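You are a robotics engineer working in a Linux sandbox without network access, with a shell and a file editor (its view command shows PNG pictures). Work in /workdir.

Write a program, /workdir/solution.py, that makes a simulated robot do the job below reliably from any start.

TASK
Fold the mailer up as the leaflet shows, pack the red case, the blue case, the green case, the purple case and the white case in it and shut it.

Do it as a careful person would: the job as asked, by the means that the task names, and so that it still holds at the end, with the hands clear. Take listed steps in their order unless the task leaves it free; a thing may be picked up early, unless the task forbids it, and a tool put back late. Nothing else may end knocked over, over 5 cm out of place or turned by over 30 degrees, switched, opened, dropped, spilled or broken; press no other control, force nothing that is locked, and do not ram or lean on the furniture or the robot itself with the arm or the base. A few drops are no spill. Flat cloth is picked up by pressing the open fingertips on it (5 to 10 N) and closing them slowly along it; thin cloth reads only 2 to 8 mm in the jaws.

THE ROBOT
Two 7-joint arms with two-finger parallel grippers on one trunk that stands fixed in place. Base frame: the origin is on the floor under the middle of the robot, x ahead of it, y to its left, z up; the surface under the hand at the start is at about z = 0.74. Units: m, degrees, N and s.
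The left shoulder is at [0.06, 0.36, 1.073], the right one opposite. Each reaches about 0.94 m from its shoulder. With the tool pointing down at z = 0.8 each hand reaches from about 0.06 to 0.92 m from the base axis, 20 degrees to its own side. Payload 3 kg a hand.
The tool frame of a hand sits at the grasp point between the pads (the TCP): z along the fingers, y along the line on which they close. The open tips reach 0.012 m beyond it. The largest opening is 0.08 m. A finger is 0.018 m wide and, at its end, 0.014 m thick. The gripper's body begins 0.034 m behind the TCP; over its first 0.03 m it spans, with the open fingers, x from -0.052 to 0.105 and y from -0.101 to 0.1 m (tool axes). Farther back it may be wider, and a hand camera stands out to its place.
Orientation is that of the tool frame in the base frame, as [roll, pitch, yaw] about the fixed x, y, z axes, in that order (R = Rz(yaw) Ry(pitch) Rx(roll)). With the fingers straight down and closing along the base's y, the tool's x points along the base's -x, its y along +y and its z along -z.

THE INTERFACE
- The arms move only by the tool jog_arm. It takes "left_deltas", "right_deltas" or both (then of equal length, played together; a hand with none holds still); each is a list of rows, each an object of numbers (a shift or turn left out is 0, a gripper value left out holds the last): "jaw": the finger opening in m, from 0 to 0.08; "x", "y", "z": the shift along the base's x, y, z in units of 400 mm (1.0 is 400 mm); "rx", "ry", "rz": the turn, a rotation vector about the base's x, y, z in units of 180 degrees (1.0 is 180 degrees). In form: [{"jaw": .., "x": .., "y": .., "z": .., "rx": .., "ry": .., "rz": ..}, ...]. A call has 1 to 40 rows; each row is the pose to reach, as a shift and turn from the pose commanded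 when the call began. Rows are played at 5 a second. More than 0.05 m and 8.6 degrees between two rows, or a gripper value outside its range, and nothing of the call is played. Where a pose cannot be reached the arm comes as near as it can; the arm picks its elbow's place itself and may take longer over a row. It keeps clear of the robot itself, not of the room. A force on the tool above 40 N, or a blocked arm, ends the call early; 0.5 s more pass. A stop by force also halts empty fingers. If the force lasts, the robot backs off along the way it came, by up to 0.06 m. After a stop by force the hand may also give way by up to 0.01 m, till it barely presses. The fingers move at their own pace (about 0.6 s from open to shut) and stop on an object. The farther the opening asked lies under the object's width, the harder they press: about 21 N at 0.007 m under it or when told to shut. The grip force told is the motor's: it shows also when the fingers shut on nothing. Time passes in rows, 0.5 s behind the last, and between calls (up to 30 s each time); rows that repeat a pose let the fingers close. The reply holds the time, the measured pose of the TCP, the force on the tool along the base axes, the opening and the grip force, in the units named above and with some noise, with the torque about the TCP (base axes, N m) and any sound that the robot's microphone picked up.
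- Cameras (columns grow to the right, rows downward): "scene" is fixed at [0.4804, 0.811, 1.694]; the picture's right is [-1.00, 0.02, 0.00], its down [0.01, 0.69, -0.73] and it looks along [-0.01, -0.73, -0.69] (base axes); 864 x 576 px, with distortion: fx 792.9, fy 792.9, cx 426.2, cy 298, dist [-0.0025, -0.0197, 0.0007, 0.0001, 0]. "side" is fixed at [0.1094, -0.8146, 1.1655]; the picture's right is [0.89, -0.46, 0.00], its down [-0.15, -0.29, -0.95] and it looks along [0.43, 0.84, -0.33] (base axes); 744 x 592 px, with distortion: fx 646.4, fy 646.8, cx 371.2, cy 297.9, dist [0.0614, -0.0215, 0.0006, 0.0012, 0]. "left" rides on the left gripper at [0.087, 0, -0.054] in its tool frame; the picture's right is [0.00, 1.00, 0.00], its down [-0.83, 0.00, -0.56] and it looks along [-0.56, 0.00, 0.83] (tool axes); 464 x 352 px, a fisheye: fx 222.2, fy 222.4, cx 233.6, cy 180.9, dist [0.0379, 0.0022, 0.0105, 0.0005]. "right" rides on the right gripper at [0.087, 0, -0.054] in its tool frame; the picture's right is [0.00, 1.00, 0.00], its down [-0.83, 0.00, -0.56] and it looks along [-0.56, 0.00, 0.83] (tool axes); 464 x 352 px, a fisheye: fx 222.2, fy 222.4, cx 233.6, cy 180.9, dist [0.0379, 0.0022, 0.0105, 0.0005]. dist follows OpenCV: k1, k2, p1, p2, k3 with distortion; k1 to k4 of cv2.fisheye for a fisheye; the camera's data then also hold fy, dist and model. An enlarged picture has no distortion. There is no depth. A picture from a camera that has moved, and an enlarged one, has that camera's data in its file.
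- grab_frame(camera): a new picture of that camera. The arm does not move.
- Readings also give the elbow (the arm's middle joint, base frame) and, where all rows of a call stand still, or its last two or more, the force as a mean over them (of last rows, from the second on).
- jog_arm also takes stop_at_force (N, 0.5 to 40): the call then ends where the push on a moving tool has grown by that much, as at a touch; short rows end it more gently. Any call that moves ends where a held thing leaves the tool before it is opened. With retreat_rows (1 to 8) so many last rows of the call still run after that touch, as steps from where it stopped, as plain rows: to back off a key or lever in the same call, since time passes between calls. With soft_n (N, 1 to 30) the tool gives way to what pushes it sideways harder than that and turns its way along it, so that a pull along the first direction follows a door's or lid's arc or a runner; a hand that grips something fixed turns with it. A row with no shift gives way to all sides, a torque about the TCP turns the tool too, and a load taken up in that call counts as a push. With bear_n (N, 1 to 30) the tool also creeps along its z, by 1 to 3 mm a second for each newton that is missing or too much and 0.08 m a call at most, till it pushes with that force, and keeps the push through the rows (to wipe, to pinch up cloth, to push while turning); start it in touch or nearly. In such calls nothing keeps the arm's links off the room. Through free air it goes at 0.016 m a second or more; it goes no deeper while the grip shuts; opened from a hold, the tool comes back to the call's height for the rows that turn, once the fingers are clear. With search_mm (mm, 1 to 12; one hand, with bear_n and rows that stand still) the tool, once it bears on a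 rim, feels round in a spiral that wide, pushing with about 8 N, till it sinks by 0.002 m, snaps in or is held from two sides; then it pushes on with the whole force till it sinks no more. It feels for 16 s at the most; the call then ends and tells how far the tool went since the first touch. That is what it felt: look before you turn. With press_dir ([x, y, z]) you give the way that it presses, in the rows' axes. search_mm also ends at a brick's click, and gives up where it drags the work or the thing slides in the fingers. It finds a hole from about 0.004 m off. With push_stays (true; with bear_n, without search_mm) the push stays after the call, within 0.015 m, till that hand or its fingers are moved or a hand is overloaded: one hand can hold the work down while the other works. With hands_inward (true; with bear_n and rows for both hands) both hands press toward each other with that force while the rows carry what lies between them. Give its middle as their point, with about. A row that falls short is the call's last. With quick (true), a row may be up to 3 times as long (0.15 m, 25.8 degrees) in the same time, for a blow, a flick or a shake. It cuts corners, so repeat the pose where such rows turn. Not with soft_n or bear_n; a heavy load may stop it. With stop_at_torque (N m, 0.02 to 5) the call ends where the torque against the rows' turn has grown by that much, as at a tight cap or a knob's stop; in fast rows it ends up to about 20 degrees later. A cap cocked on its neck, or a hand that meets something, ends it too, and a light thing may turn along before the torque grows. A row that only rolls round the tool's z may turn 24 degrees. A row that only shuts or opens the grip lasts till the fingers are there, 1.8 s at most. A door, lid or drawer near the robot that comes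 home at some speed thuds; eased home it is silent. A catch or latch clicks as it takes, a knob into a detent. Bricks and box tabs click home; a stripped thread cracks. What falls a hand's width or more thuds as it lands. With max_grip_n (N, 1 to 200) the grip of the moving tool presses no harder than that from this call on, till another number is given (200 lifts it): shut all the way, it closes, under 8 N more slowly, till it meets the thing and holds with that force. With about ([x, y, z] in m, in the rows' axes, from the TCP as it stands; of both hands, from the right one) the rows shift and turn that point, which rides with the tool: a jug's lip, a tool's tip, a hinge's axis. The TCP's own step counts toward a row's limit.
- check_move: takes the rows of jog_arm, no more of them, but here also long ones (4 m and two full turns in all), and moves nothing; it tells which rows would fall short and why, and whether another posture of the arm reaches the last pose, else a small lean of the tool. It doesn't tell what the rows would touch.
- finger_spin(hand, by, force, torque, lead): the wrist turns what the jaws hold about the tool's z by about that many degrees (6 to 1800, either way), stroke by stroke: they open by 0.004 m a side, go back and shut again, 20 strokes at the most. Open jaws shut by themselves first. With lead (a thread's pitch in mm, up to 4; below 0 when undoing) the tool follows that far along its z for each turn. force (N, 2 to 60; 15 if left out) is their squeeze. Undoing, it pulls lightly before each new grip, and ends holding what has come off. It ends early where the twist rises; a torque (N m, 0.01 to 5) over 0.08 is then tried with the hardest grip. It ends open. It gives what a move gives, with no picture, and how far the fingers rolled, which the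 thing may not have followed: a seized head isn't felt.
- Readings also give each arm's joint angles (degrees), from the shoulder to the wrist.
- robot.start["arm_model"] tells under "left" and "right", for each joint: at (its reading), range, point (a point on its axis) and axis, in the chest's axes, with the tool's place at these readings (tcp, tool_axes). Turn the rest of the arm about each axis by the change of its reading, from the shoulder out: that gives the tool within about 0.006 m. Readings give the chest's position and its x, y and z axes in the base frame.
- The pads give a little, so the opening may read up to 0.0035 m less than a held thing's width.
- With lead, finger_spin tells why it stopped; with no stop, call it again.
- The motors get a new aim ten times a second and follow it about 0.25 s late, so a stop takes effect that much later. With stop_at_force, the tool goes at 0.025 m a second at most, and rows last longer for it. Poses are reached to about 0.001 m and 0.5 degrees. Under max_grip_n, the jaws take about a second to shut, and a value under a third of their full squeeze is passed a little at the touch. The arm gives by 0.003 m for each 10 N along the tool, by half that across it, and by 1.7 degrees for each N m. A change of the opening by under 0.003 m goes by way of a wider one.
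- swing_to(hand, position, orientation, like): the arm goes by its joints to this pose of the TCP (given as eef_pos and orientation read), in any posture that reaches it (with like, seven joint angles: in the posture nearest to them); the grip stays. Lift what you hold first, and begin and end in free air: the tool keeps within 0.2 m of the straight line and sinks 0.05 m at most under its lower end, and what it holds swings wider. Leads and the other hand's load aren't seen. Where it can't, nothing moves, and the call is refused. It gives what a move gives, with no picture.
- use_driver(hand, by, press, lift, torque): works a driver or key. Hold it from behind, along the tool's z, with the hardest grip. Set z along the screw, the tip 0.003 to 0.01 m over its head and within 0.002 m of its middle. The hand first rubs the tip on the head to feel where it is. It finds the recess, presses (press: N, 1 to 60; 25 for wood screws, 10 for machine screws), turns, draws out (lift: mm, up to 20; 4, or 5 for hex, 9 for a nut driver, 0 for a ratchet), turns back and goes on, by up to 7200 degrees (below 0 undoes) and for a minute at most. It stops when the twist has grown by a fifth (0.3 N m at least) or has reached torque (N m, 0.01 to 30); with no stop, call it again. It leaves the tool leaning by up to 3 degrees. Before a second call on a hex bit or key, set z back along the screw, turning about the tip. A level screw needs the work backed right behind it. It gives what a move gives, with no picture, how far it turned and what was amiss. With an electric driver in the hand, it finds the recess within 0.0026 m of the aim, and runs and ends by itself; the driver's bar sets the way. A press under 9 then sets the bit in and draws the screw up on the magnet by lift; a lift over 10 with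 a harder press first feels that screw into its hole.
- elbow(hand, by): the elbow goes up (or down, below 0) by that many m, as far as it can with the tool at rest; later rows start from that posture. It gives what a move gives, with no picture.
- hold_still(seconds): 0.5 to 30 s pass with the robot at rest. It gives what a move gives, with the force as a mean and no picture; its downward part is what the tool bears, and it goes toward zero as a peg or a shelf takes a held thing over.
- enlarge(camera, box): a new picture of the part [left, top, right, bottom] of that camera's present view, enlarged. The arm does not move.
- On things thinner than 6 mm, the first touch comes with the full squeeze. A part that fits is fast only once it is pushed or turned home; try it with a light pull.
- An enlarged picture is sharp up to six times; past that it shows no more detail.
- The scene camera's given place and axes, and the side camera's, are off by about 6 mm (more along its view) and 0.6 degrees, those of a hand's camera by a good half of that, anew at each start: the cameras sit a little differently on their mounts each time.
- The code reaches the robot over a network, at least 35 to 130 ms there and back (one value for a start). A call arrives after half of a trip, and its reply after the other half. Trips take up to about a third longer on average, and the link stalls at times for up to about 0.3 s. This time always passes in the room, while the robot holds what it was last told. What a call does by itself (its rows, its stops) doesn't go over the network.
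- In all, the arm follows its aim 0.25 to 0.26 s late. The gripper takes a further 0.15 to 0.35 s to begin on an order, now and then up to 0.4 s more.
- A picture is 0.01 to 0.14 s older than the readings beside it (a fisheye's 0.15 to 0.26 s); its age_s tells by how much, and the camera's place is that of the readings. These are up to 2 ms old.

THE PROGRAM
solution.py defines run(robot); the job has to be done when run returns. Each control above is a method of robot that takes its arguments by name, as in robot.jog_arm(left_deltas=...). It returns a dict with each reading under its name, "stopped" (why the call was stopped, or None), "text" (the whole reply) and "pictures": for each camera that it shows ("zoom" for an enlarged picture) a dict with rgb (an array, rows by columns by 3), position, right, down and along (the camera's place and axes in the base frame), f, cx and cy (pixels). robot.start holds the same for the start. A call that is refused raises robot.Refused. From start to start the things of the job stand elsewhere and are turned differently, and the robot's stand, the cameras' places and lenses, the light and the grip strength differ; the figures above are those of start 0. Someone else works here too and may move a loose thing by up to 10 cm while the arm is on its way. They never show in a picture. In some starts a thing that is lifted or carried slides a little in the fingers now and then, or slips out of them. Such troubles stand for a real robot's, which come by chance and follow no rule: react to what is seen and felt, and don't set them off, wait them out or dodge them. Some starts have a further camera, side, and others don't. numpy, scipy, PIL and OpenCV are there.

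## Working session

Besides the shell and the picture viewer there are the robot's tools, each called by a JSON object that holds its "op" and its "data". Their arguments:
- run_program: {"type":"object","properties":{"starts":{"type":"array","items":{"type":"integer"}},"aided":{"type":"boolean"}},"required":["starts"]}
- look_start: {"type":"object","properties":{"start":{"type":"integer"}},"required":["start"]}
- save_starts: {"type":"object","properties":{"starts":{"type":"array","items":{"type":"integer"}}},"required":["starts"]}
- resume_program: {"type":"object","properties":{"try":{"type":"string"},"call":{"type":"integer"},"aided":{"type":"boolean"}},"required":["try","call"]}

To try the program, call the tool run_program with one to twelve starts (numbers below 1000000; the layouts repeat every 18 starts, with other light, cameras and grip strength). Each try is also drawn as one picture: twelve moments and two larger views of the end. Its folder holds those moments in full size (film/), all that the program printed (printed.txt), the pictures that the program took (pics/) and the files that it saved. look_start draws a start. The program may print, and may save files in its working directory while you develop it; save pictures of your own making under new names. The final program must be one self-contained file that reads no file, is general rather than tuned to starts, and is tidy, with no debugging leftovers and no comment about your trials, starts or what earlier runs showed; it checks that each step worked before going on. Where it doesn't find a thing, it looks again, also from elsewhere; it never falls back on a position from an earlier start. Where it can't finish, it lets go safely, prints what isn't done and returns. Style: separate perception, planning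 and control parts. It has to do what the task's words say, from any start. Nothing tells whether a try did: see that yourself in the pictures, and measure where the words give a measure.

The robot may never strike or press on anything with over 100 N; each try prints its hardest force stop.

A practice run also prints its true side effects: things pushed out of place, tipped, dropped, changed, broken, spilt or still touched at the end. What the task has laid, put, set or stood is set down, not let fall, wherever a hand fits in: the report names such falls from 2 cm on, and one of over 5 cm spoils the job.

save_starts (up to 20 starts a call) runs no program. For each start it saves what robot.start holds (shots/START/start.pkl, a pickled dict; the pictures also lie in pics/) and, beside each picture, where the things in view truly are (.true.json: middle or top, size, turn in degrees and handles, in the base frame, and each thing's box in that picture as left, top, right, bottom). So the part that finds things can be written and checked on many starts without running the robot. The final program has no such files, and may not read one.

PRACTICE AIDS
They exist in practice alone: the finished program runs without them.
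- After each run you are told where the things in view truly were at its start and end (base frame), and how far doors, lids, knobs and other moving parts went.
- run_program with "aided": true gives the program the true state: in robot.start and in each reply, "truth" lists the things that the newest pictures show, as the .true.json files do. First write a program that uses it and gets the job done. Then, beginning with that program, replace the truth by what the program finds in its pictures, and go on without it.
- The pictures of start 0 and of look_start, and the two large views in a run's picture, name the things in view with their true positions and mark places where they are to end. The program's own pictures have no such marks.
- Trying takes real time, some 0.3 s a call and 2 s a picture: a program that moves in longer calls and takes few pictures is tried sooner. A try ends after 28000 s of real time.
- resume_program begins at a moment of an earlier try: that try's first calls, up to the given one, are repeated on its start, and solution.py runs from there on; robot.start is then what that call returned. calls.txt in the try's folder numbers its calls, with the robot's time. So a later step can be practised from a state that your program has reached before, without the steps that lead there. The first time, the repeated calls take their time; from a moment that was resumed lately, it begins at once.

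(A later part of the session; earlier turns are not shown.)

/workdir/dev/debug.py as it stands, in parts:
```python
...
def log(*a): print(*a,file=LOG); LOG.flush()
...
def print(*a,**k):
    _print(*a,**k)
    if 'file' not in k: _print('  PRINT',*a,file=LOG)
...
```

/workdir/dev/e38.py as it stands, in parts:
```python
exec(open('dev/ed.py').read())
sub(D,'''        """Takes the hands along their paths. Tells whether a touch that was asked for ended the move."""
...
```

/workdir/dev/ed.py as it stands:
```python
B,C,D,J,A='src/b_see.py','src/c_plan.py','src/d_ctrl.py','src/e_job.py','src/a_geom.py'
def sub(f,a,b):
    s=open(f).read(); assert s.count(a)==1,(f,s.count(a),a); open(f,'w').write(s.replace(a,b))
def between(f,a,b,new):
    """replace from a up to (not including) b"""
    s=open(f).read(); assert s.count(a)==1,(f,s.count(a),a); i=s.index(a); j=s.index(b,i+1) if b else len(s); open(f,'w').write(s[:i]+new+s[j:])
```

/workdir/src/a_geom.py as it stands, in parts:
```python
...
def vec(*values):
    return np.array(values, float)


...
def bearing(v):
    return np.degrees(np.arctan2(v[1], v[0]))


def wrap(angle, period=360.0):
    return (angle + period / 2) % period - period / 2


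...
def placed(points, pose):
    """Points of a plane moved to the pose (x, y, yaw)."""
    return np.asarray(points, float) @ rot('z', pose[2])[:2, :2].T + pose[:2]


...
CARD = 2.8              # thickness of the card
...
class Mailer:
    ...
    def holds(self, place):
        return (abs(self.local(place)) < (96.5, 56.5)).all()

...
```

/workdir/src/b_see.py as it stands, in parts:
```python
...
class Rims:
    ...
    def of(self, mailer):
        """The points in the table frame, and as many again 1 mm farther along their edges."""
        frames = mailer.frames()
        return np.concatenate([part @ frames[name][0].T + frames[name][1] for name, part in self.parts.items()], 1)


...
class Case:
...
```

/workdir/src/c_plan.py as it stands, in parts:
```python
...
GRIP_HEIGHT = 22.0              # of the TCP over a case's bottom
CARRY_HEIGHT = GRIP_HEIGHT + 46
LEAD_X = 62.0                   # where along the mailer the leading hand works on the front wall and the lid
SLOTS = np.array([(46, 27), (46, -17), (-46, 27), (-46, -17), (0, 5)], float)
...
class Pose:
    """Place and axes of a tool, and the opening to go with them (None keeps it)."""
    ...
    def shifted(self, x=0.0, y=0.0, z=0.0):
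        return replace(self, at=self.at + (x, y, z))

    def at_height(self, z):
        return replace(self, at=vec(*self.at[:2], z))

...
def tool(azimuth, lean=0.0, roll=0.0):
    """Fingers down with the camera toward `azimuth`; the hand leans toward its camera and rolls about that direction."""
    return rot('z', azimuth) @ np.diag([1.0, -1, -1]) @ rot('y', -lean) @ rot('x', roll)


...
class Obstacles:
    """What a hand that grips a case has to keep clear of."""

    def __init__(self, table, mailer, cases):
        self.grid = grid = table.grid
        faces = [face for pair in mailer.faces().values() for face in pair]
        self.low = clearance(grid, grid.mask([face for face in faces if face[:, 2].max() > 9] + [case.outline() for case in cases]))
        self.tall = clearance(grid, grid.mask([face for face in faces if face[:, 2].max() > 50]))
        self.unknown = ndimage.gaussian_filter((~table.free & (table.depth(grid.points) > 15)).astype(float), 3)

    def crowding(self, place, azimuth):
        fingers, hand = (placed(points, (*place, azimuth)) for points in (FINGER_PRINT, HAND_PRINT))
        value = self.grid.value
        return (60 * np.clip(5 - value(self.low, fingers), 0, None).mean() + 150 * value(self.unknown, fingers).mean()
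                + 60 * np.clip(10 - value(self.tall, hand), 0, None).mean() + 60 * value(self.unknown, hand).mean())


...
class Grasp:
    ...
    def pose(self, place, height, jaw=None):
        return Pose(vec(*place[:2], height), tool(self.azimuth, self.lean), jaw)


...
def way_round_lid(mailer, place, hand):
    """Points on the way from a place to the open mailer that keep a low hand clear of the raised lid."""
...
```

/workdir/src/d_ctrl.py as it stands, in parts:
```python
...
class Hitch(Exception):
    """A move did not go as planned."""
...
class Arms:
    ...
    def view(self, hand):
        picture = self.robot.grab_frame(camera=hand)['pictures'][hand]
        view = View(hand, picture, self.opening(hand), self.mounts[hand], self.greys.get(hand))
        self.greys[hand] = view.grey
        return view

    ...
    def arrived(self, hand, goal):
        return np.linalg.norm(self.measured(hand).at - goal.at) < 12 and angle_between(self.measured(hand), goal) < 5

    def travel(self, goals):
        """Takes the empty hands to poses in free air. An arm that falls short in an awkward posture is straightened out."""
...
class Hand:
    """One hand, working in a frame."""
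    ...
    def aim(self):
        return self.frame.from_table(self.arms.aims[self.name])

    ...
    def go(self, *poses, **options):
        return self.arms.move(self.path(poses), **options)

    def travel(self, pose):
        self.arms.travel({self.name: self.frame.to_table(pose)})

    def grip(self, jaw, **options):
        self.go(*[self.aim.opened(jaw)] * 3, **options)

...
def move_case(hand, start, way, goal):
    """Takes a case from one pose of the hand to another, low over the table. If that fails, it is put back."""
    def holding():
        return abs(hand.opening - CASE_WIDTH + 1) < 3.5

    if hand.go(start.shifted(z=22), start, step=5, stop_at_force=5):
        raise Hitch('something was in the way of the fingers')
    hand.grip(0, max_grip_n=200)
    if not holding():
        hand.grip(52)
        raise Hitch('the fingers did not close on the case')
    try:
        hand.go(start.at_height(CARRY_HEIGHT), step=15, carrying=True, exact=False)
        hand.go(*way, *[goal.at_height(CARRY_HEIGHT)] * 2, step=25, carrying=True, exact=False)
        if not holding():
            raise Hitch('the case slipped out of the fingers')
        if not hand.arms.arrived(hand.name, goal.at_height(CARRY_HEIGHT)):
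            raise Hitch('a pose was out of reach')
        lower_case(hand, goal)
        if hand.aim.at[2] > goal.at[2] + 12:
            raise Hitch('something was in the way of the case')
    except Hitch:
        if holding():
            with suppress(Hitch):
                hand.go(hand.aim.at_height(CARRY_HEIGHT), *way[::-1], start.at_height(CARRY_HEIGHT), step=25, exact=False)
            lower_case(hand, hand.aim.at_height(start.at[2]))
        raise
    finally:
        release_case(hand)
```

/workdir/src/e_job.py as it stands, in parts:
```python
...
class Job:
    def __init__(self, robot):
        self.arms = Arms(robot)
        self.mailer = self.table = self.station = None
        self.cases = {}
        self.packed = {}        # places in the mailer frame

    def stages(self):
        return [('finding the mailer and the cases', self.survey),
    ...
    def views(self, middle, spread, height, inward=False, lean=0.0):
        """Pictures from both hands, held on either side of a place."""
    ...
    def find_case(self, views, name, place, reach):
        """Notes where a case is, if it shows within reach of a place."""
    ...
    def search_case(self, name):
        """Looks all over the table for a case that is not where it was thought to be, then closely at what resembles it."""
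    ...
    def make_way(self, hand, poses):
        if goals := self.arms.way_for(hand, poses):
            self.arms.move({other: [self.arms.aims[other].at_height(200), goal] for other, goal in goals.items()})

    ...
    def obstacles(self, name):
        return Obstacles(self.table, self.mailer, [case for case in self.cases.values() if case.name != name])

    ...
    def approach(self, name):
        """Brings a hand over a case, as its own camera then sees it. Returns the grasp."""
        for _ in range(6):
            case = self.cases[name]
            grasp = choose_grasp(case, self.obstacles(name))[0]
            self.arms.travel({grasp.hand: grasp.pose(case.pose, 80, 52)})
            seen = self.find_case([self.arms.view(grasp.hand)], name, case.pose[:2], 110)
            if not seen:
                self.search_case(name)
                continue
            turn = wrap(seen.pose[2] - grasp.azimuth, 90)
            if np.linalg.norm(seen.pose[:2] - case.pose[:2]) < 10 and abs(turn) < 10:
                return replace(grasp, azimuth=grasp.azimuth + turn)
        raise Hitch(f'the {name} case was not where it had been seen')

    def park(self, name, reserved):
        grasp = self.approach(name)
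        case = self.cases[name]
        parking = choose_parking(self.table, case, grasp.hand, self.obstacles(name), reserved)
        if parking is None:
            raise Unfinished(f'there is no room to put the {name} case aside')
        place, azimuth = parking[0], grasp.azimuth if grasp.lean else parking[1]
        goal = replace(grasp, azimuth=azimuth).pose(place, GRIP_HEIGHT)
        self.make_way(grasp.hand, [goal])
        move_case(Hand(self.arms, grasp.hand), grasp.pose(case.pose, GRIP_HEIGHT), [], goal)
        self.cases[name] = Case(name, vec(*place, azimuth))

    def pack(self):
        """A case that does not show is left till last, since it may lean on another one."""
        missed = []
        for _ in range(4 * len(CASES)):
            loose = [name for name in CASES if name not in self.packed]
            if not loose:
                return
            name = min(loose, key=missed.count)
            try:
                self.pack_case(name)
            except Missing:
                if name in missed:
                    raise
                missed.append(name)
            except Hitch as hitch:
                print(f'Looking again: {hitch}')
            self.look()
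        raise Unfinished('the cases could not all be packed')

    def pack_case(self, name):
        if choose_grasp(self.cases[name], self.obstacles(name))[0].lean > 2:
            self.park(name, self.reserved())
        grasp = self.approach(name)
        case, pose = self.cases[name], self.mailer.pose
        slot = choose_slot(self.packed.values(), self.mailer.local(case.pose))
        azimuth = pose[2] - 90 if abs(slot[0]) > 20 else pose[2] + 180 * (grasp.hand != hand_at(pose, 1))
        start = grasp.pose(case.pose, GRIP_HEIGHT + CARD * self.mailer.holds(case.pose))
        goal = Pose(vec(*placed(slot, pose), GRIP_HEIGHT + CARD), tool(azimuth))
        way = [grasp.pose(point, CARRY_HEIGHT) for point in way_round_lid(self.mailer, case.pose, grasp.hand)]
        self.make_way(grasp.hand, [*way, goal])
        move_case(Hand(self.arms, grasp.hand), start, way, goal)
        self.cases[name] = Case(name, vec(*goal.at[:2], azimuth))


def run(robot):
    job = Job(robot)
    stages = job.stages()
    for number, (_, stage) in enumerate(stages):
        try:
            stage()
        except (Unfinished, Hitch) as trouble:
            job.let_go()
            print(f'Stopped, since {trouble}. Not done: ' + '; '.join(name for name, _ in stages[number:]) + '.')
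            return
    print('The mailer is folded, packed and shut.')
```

```bash
cd /workdir && ./lg 082_start40 7 xxx | cut -c1-200 | awk 'NR>24 && NR<110'; ./lg 082_start39 | cut -c1-200;  ./lg 082_start41 | cut -c1-200; ./lg 082_start61 | cut -c1-200
```

```text
280 676s lower_case<move_case |l 418,85.1,30.4 F1,1,-0 j36.3/35 b[0 0 9] t0 | 
281 678s lower_case<move_case |l 418,86.0,25.7 F-0,-0,-0 j36.3/35 b[ 0  0 10] t0 |  touch
282 679s grip<release_case |l 418,86.0,25.7 F-0,-0,-0 j44.3/0 b[ 0  0 10] t0 | 
283 680s release_case<move_case |l 419,87.0,84.3 F1,-0,0 j44.3/0 b[ 1 -1 68] t0 | 
284 684s _cross<travel |l -130,40.7,169.8 F-0,-0,-0 j80.3/0 |r 130,41.1,170.7 F-0,-0,-0 j79.5/0 | 
287 687s swing_elbow<raise_elbows J[[28, 1, -3, 145, 0, 34, -66], [10, 6, 23, 138, -4, 36, -54]] | 
  FIT 2v matched 0.97 cpu 0.4 err [ 0.6 -1.2  0. ] w+=102/95 w-=105/95
  CASES  red:[462.  81.] m0.87 e4.6 a1
  CASES  blue:[416.  81.] m0.86 e5.0 a-2
288 691s _cross<travel |l -203,192.2,79.7 F0,-0,-1 j51.8/0 |r 152,42.3,199.4 F-1,-0,-0 j79.5/0 | 
  CASES  green:[632. 237.] m0.84 e1.2 a0
290 693s make_way<pack_case |r 349,45.6,200.9 F-1,1,-1 j79.5/0 | 
291 696s move_case<pack_case |l 633,236.4,22.8 F-0,-0,-1 j51.8/0 g[ 1  1 10] t0 | 
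292 698s grip<move_case |l 633,236.9,23.0 F0,-0,0 j36.3/35 g[ 1  0 10] t0 | 
293 699s move_case<pack_case |l 632,236.1,68.4 F-0,0,-0 j36.9/1 g[ 1  0 12] t1 | 
294 704s move_case<pack_case |l 463,-7.6,67.7 F0,4,0 j35.9/35 g[ 1  1 18] t0 | bw=23 M429.0,-121.0,-101 t0
295 705s lower_case<move_case |l 463,-7.0,50.5 F0,1,1 j35.9/35 g[ 1  0 17] t0 |  M427.0,-121.0,-100 t0 touch
296 710s move_case<pack_case |l 633,235.5,66.1 F-1,-0,0 j35.9/35 g[ 1  0 18] t0 | 
297 712s lower_case<move_case |l 633,236.1,30.9 F0,0,0 j35.9/35 g[ 1  0 18] t0 |  touch
298 714s grip<release_case |l 633,236.2,30.9 F0,0,-0 j44.0/0 g[ 1  0 18] t0 | 
299 715s release_case<move_case |l 632,236.2,86.2 F0,0,-0 j44.0/0 g[ 1  0 73] t0 | 
  PRINT Looking again: something was in the way of the case
300 718s _cross<travel |l -130,42.4,170.9 F0,-0,0 j79.9/0 |r 128,43.9,171.5 F-1,-0,-0 j79.5/0 | 
  FIT 2v matched 0.79 cpu 1.1 err [ 0.7 -1.6  0. ] w+=102/94
303 725s _cross<travel |l -388,138.1,79.5 F-1,0,1 j51.9/0 |r -9,50.5,200.5 F-1,-0,0 j79.5/0 | 
  CASES  green:[632. 237.] m0.84 e0.5 a0
305 728s make_way<pack_case |r 339,108.0,200.0 F0,1,-1 j79.5/0 | 
306 731s move_case<pack_case |l 631,236.4,22.0 F1,0,-0 j51.9/0 g[-1  0  9] t0 | 
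307 733s grip<move_case |l 631,236.5,21.8 F0,-0,-0 j36.2/35 g[-1  0  9] t0 | 
308 734s move_case<pack_case |l 631,237.0,67.6 F1,0,-1 j36.2/35 g[-1  1  9] t0 | 
309 739s move_case<pack_case |l 445,-173.1,68.3 F0,-1,-0 j36.2/35 g[-1  0  8] t0 | 
310 741s lower_case<move_case |l 445,-173.1,29.5 F0,-0,-0 j36.2/35 g[-1  0  9] t0 | 
311 743s lower_case<move_case |l 446,-172.1,24.6 F-0,-0,-0 j36.2/36 g[-1 -1  9] t0 |  touch
312 745s grip<release_case |l 445,-172.8,24.8 F-0,-0,0 j44.4/0 g[-1  0  9] t0 | 
313 746s release_case<move_case |l 446,-173.5,84.7 F0,0,1 j44.4/0 g[ 0  1 69] t0 | 
314 750s _cross<travel |l -129,20.3,170.2 F-0,-0,-0 j80.2/0 |r 126,61.9,171.1 F-0,-0,-0 j79.5/0 | 
  FIT 2v matched 0.89 cpu 0.4 err [ 0.6 -1.2  0.1] w+=102/94 w-=102/95
  CASES  red:[460. -81.] m0.90 e4.2 a2
  CASES  blue:[414. -72.] m0.86 e4.0 a0
  CASES  purple:[ 424. -240.] m0.86 e0.8 a5
317 756s _cross<travel |l -190,10.6,199.6 F0,0,0 j80.2/0 |r 116,14.1,80.5 F-0,-1,1 j51.9/0 | 
  CASES  purple:none
319 760s _cross<travel |l -127,21.6,169.9 F-0,-0,-0 j80.2/0 |r 128,63.3,169.8 F0,0,0 j79.6/0 | 
  CASES  purple:[ 424. -239.] m0.86 e0.4 a5
322 765s _cross<travel |l -191,10.4,200.0 F0,-0,-0 j80.2/0 |r 115,16.0,77.8 F0,0,-0 j51.7/0 | 
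  CASES  purple:none
324 769s _cross<travel |l -128,19.8,171.1 F0,0,0 j80.2/0 |r 128,63.6,169.4 F-0,0,-0 j80.0/0 | 
  CASES  purple:[ 424. -239.] m0.87 e0.4 a6
327 774s _cross<travel |l -192,9.9,199.4 F0,-0,0 j80.2/0 |r 114,16.3,80.6 F-0,-1,0 j51.6/0 | 
  CASES  purple:none
329 778s _cross<travel |l -128,21.6,170.5 F-0,-0,0 j80.2/0 |r 128,64.4,170.2 F0,0,0 j79.6/0 | 
  CASES  purple:[ 424. -239.] m0.86 e0.4 a6
332 783s _cross<travel |l -191,10.3,200.5 F-1,0,-0 j80.2/0 |r 116,17.4,78.8 F0,0,0 j51.7/0 | 
  CASES  purple:none
334 787s _cross<travel |l -128,20.1,170.4 F-0,-0,0 j80.2/0 |r 130,64.4,170.4 F0,0,-0 j79.9/0 | 
  CASES  purple:[ 424. -239.] m0.87 e0.4 a8
337 791s _cross<travel |l -191,9.3,200.0 F-1,1,-0 j80.2/0 |r 116,17.7,80.4 F-1,-0,0 j51.8/0 | 
  CASES  purple:none
339 796s _cross<travel |l -128,21.1,170.7 F-0,-0,-0 j80.2/0 |r 128,64.3,170.2 F-0,0,-0 j79.8/0 | 
  CASES  purple:[ 424. -240.] m0.87 e0.6 a7
342 800s _cross<travel |l -191,10.4,199.2 F1,-1,-0 j80.2/0 |r 116,17.8,79.8 F0,-1,1 j51.7/0 | 
  CASES  purple:none
344 804s _cross<travel |l -129,20.0,169.3 F0,0,-0 j80.2/0 |r 128,64.7,170.9 F0,-0,-0 j79.9/0 | 
  CASES  purple:[ 424. -240.] m0.87 e0.6 a6
  PRINT Looking again: the purple case was not where it had been seen
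347 806s _cross<travel |l -128,20.5,170.3 F0,-0,0 j80.2/0 |r 128,64.7,169.9 F0,0,0 j79.9/0 | 
  FIT 2v matched 0.90 cpu 0.4 err [ 0.7 -0.8  0.1] w+=102/94 w-=103/95
  CASES  red:[459. -81.] m0.89 e3.6 a1
  CASES  blue:[414. -71.] m0.87 e4.1 a0
  CASES  green:[ 447. -170.] m0.90 e3.1 a3
  CASES  purple:[ 424. -240.] m0.86 e0.6 a5
350 812s _cross<travel |l -190,10.1,200.3 F0,-0,0 j80.2/0 |r 116,18.6,79.4 F0,-0,1 j51.6/0 | 
  CASES  purple:none
352 817s _cross<travel |l -127,20.1,170.4 F0,0,-0 j80.2/0 |r 128,65.3,170.5 F-0,0,0 j79.9/0 | 
  CASES  purple:[ 424. -239.] m0.86 e0.4 a8
355 821s _cross<travel |l -190,8.9,200.3 F-0,-0,1 j80.2/0 |r 116,15.8,78.9 F-1,0,-0 j51.6/0 | 
  CASES  purple:none
357 826s _cross<travel |l -129,20.9,169.5 F0,-0,-0 j80.2/0 |r 128,66.0,169.9 F0,0,-0 j79.8/0 | 
  CASES  purple:[ 424. -239.] m0.87 e0.6 a7
360 830s _cross<travel |l -191,10.4,199.5 F-0,-0,0 j80.2/0 |r 116,19.1,82.8 F0,0,1 j51.8/0 | 
  CASES  purple:none
362 834s _cross<travel |l -129,20.6,169.4 F0,-0,0 j80.2/0 |r 128,66.5,170.6 F-0,0,-0 j79.8/0 | 
  CASES  purple:[ 424. -240.] m0.86 e0.7 a7
365 839s _cross<travel |l -190,9.1,200.5 F-0,-1,0 j80.2/0 |r 117,17.6,79.2 F-1,0,1 j51.5/0 | 
  CASES  purple:none
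== 082_start39
  mailer [479.7  31.1 104.6] edge [350.   0.   0.] station [424. -45. -90.] lead 1
#### END 377 923 s
  TRUE clicks 2 fw=89 wt=80 iw=99 bw=86 l=96 f=83 s+=90 fe+=90 be+=89 w+=95 s-=92 fe-=90 be-=89 w-=94 | r[-45.  27.  16.] b[47. 21. 16.] g[-45. -22.  16.] p[ 48. -21.  16.] w[ 2.  4. 16.]
== 082_start41
  mailer [552.2   7.9 -86. ] edge [350.    1.5   0.2] station [434.8  36.9 -89.8] lead -1
#### END 362 840 s
  TRUE clicks 2 fw=89 wt=80 iw=98 bw=86 l=96 f=84 s+=90 fe+=90 be+=89 w+=94 s-=92 fe-=90 be-=89 w-=94 | r[-44.  27.  16.] b[-44. -21.  16.] g[48. 28. 16.] p[ 48. -16.  16.] w[ 2.  6. 16.]
== 082_start61
  mailer [642.2  83.6 -83.2] edge [500.   0.   0.] station [574.  85. -90.] lead -1
342 806s shut_lid<shut |l 0,101.6,108.4 F-0,-0,0 j0.0/34 |  left hand OOR: row 12 (row 12: the arm is stretched; short by 0.017 m and 1.0 degrees)
343 807s _cross<travel |l -2,102.8,180.6 F1,-0,0 j0.0/34 |  left hand OOR: row 3 (row 3: the arm is stretched; short by 0.02 m and 0.0 degrees)
344 808s _cross<travel |l -1,101.1,196.0 F1,-1,1 j0.0/33 |  left hand OOR: row 1 (row 1: the arm is stretched; short by 0.009 m and 0.0 degrees)
345 809s _cross<travel |l -1,100.7,200.3 F-0,1,0 j0.0/33 |  left hand OOR: row 1 (row 1: the arm is stretched; short by 0.03 m and 0.0 degrees)
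#### END 350 825 s
  TRUE clicks 2 fw=89 wt=79 iw=99 bw=86 l=95 f=84 s+=91 fe+=90 be+=89 w+=93 s-=90 fe-=90 be-=89 w-=92 | r[-47.  26.  16.] b[-48. -19.  16.] g[46. 28. 16.] p[ 44. -16.  16.] w[-1.  7. 16.]
```

View /workdir/runs/082_start40/film.png

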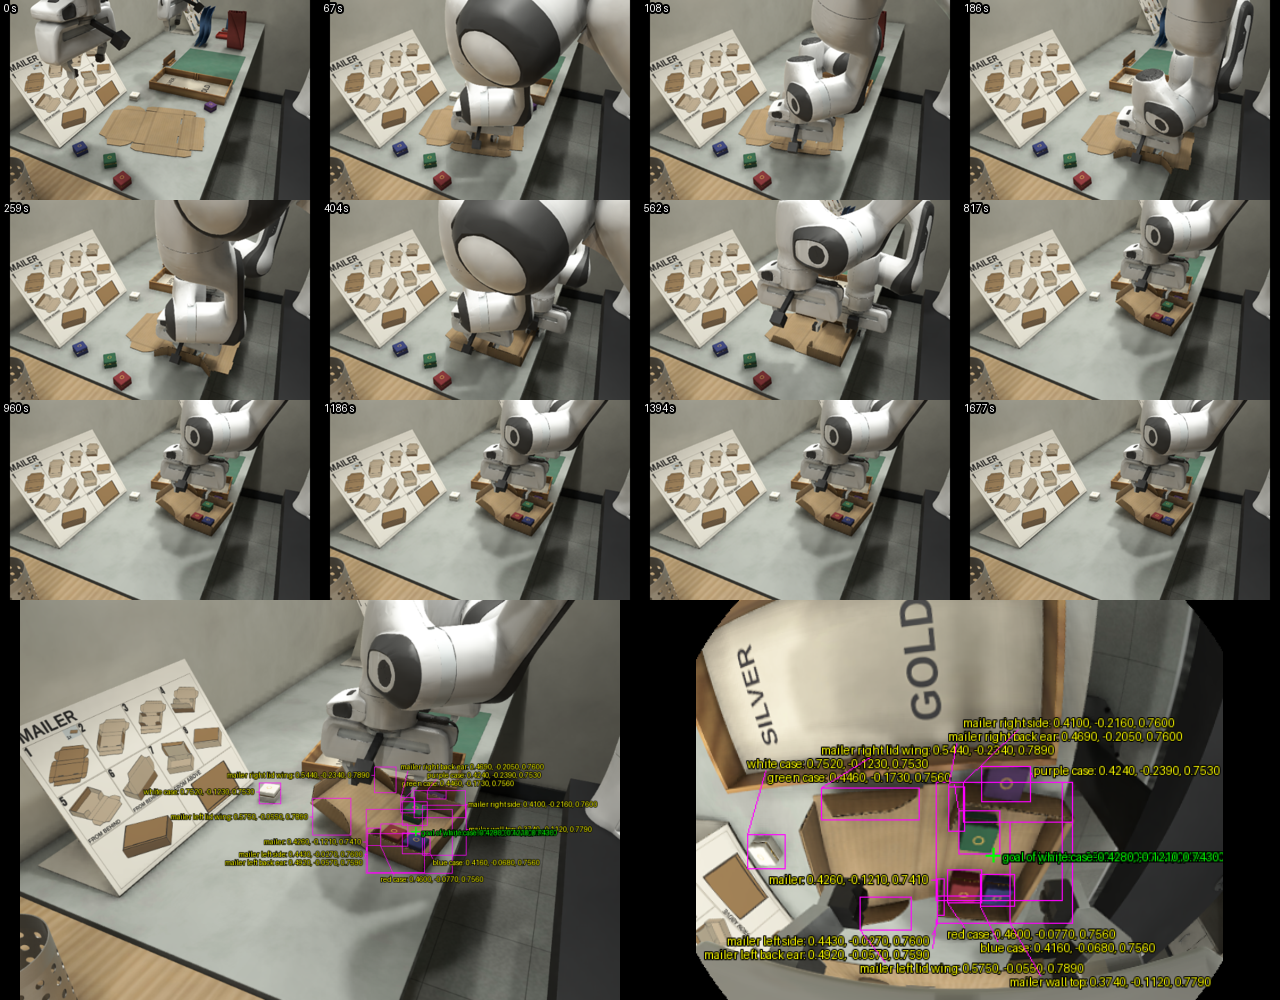

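```bash
cd /workdir && python3 - <<'EOF'
import glob,re
n=0;ev=0
for f in sorted(glob.glob('runs/0[5-9]*/log.txt')):
    L=open(f).read().split('\n'); prev=None; k=0
    for i,l in enumerate(L):
        m=re.search(r'^(\d+) (\d+)s (\S+) \|(\w) (\S+) F(\S+) j(\S+) (\w)\[\s*(-?\d+)\s+(-?\d+)\s+(-?\d+)\] t(\S+)',l)
        if not m: continue
        off=tuple(int(m[j]) for j in (9,10,11))
        if m[3].startswith('grip<move_case'): prev=off;k=0;n+=1;continue
        if m[3].startswith(('grip<release','release')): prev=None;continue
        if prev:
            k+=1
            if max(abs(a-b) for a,b in zip(off,prev))>=2 or 'LEFT' in l: print(f[5:-8],k,m[3][:10],m[5],'j'+m[7],prev,'->',off,'t'+m[12],'LEFT' if 'LEFT' in l else '');ev+=1
            prev=off
print(n,ev)
EOF
```

```text
073_start13 3 lower_case 569,-59.5,29.6 j36.6/30 (1, -1, 8) -> (1, 1, 9) t0 
073_start23 2 move_case< 465,-2.5,66.8 j36.4/21 (2, 0, 8) -> (2, 0, 12) t2 
073_start7 1 move_case< 789,307.3,67.4 j35.9/43 (-1, 1, 9) -> (-1, -1, 8) t0 
073_start7 2 move_case< 628,130.4,68.2 j35.9/43 (-1, -1, 8) -> (-1, 1, 8) t0 
077_start24 2 move_case< 572,-34.5,68.5 j0.0/19 (1, 0, 9) -> (7, -97, 56) t0 LEFT
077_start24 1 move_case< 766,218.4,68.5 j36.5/24 (0, 0, 9) -> (2, 0, 10) t0 
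077_start24 2 move_case< 566,55.5,68.0 j36.5/24 (2, 0, 10) -> (1, 1, 12) t1 
077_start26 2 move_case< 523,-7.4,68.3 j36.3/36 (0, 0, 9) -> (0, 0, 12) t1 
077_start29 2 move_case< 466,55.7,68.4 j36.0/42 (-1, 0, 9) -> (0, 0, 13) t1 
078_start30 2 move_case< 584,306.4,68.2 j0.1/31 (0, 0, 9) -> (81, 17, 55) t0 LEFT
078_start33 1 move_case< 539,280.7,66.4 j36.2/33 (1, 0, 8) -> (1, 0, 14) t0 
078_start34 1 move_case< 558,307.5,68.3 j36.4/20 (0, 0, 10) -> (2, 1, 9) t0 
078_start35 2 move_case< 520,135.2,68.4 j0.0/27 (1, 0, 10) -> (4, 64, 55) t0 LEFT
078_start35 2 move_case< 526,53.3,68.9 j36.1/38 (1, 0, 8) -> (2, 0, 13) t1 
078_start36 1 move_case< 730,63.5,68.3 j0.1/31 (0, 0, 9) -> (1, 0, 55) t0 LEFT
082_start40 1 move_case< 632,236.1,68.4 j36.9/1 (1, 0, 10) -> (1, 0, 12) t1 
082_start40 2 move_case< 463,-7.6,67.7 j35.9/35 (1, 0, 12) -> (1, 1, 18) t0 
184 17
```

```bash
cd /workdir && python3 - <<'EOF'
import pickle,cv2,numpy as np
V=pickle.load(open('runs/082_start40/views.pkl','rb'))
ims=[v['pic']['rgb'][...,::-1] for v in V if v['n'] in (318,321)]
cv2.imwrite('v/m.png',cv2.resize(np.hstack(ims),None,fx=1.4,fy=1.4))
EOF
```

```text
(no output)
```

View /workdir/v/m.png

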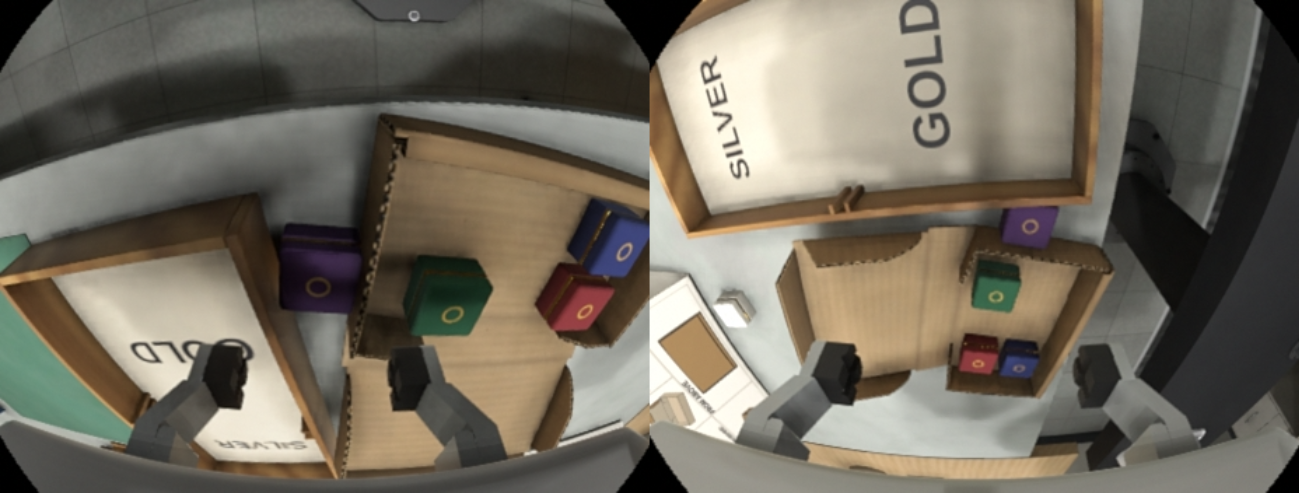

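```bash
cd /workdir && cat > dev/e39.py <<'EOF'
exec(open('dev/ed.py').read())
sub(C,"CARRY_HEIGHT = GRIP_HEIGHT + 46\n","LIFT = 48.5                     # a carried case clears the walls, and has not far to fall if it slips\n")
sub(C,'''    """What a hand that grips a case has to keep clear of."""

    def __init__(self, table, mailer, cases):
        self.grid = grid = table.grid
''','''    """What a hand that grips a case has to keep clear of, and the grips (x, y, azimuth) that have failed."""

    def __init__(self, table, mailer, cases, failures):
        self.grid = grid = table.grid
        self.failures = failures
''')
sub(C,'''        value = self.grid.value
        return (60 *''','''        value = self.grid.value
        failed = sum(np.linalg.norm(grip[:2] - place) < 12 and abs(wrap(grip[2] - azimuth, 180)) < 20 for grip in self.failures)
        return (60 * failed + 60 *''')
sub(D,"hand.go(start.at_height(CARRY_HEIGHT), step=15","hand.go(start.shifted(z=LIFT), step=15")
sub(D,"*[goal.at_height(CARRY_HEIGHT)] * 2","*[goal.shifted(z=LIFT)] * 2")
sub(D,"arrived(hand.name, goal.at_height(CARRY_HEIGHT))","arrived(hand.name, goal.shifted(z=LIFT))")
sub(D,"hand.go(hand.aim.at_height(CARRY_HEIGHT), *way[::-1], start.at_height(CARRY_HEIGHT), step=25, exact=False)",
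      "hand.go(hand.aim.at_height(goal.at[2] + LIFT + 10), *way[::-1], start.shifted(z=LIFT), step=25, exact=False)")
sub(J,"grasp.pose(point, CARRY_HEIGHT)","grasp.pose(point, GRIP_HEIGHT + LIFT)")
sub(J,"        self.packed = {}        # places in the mailer frame\n","        self.packed = {}        # places in the mailer frame\n        self.failed_grips = []\n")
sub(J,"if case.name != name])","if case.name != name], self.failed_grips)")
between(J,"            self.arms.travel({grasp.hand: grasp.pose(case.pose, 80, 52)})","    def park(",'''            over = {grasp.hand: grasp.pose(case.pose, 80, 52)}
            self.arms.travel(over)
            if hidden := not self.find_case([self.arms.view(grasp.hand)], name, case.pose[:2], 110):
                self.search_case(name)
            seen = self.cases[name]
            turn = wrap(seen.pose[2] - grasp.azimuth, 90)
            if np.linalg.norm(seen.pose[:2] - case.pose[:2]) < 10 and abs(turn) < 10:
                if hidden:
                    self.arms.travel(over)
                return replace(grasp, azimuth=grasp.azimuth + turn)
        raise Hitch(f'the {name} case was not where it had been seen')

    def carry(self, name, grasp, way, goal):
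        place = self.cases[name].pose[:2]
        self.make_way(grasp.hand, [*way, goal])
        try:
            move_case(Hand(self.arms, grasp.hand), grasp.pose(place, GRIP_HEIGHT + CARD * self.mailer.holds(place)), way, goal)
        except Hitch:
            self.failed_grips.append(vec(*place, grasp.azimuth))
            raise
        self.cases[name] = Case(name, vec(*goal.at[:2], bearing(goal.axes[:, 0])))

''')
between(J,"        goal = replace(grasp, azimuth=azimuth).pose(place, GRIP_HEIGHT)","    def pack(self)",'''        self.carry(name, grasp, [], replace(grasp, azimuth=azimuth).pose(place, GRIP_HEIGHT))

''')
between(J,"        start = grasp.pose(case.pose, GRIP_HEIGHT + CARD","\n\ndef run(",'''        way = [grasp.pose(point, GRIP_HEIGHT + LIFT) for point in way_round_lid(self.mailer, case.pose, grasp.hand)]
        self.carry(name, grasp, way, Pose(vec(*placed(slot, pose), GRIP_HEIGHT + CARD), tool(azimuth)))
''')
EOF
python3 dev/e39.py && sed -n '/def approach/,/^def run/p' src/e_job.py && grep -n "CARRY" src/*; sed -n '/def crowding/,/^@data/p' src/c_plan.py
```

```text
    def approach(self, name):
        """Brings a hand over a case, as its own camera then sees it. Returns the grasp."""
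        for _ in range(6):
            case = self.cases[name]
            grasp = choose_grasp(case, self.obstacles(name))[0]
            over = {grasp.hand: grasp.pose(case.pose, 80, 52)}
            self.arms.travel(over)
            if hidden := not self.find_case([self.arms.view(grasp.hand)], name, case.pose[:2], 110):
                self.search_case(name)
            seen = self.cases[name]
            turn = wrap(seen.pose[2] - grasp.azimuth, 90)
            if np.linalg.norm(seen.pose[:2] - case.pose[:2]) < 10 and abs(turn) < 10:
                if hidden:
                    self.arms.travel(over)
                return replace(grasp, azimuth=grasp.azimuth + turn)
        raise Hitch(f'the {name} case was not where it had been seen')

    def carry(self, name, grasp, way, goal):
        place = self.cases[name].pose[:2]
        self.make_way(grasp.hand, [*way, goal])
        try:
            move_case(Hand(self.arms, grasp.hand), grasp.pose(place, GRIP_HEIGHT + CARD * self.mailer.holds(place)), way, goal)
        except Hitch:
            self.failed_grips.append(vec(*place, grasp.azimuth))
            raise
        self.cases[name] = Case(name, vec(*goal.at[:2], bearing(goal.axes[:, 0])))

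    def park(self, name, reserved):
        grasp = self.approach(name)
        case = self.cases[name]
        parking = choose_parking(self.table, case, grasp.hand, self.obstacles(name), reserved)
        if parking is None:
            raise Unfinished(f'there is no room to put the {name} case aside')
        place, azimuth = parking[0], grasp.azimuth if grasp.lean else parking[1]
        self.carry(name, grasp, [], replace(grasp, azimuth=azimuth).pose(place, GRIP_HEIGHT))

    def pack(self):
        """A case that does not show is left till last, since it may lean on another one."""
        missed = []
        for _ in range(4 * len(CASES)):
            loose = [name for name in CASES if name not in self.packed]
            if not loose:
                return
            name = min(loose, key=missed.count)
            try:
                self.pack_case(name)
            except Missing:
                if name in missed:
                    raise
                missed.append(name)
            except Hitch as hitch:
                print(f'Looking again: {hitch}')
            self.look()
        raise Unfinished('the cases could not all be packed')

    def pack_case(self, name):
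        if choose_grasp(self.cases[name], self.obstacles(name))[0].lean > 2:
            self.park(name, self.reserved())
        grasp = self.approach(name)
        case, pose = self.cases[name], self.mailer.pose
        slot = choose_slot(self.packed.values(), self.mailer.local(case.pose))
        azimuth = pose[2] - 90 if abs(slot[0]) > 20 else pose[2] + 180 * (grasp.hand != hand_at(pose, 1))
        way = [grasp.pose(point, GRIP_HEIGHT + LIFT) for point in way_round_lid(self.mailer, case.pose, grasp.hand)]
        self.carry(name, grasp, way, Pose(vec(*placed(slot, pose), GRIP_HEIGHT + CARD), tool(azimuth)))


def run(robot):
    def crowding(self, place, azimuth):
        fingers, hand = (placed(points, (*place, azimuth)) for points in (FINGER_PRINT, HAND_PRINT))
        value = self.grid.value
        failed = sum(np.linalg.norm(grip[:2] - place) < 12 and abs(wrap(grip[2] - azimuth, 180)) < 20 for grip in self.failures)
        return (60 * failed + 60 * np.clip(5 - value(self.low, fingers), 0, None).mean() + 150 * value(self.unknown, fingers).mean()
                + 60 * np.clip(10 - value(self.tall, hand), 0, None).mean() + 60 * value(self.unknown, hand).mean())


@dataclass
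```

```bash
cd /workdir && sed -i 's/goal.at\[2\] + LIFT + 10)/goal.at[2] + LIFT)/' src/d_ctrl.py && ./mk dev 9
```

```text
(no output)
```

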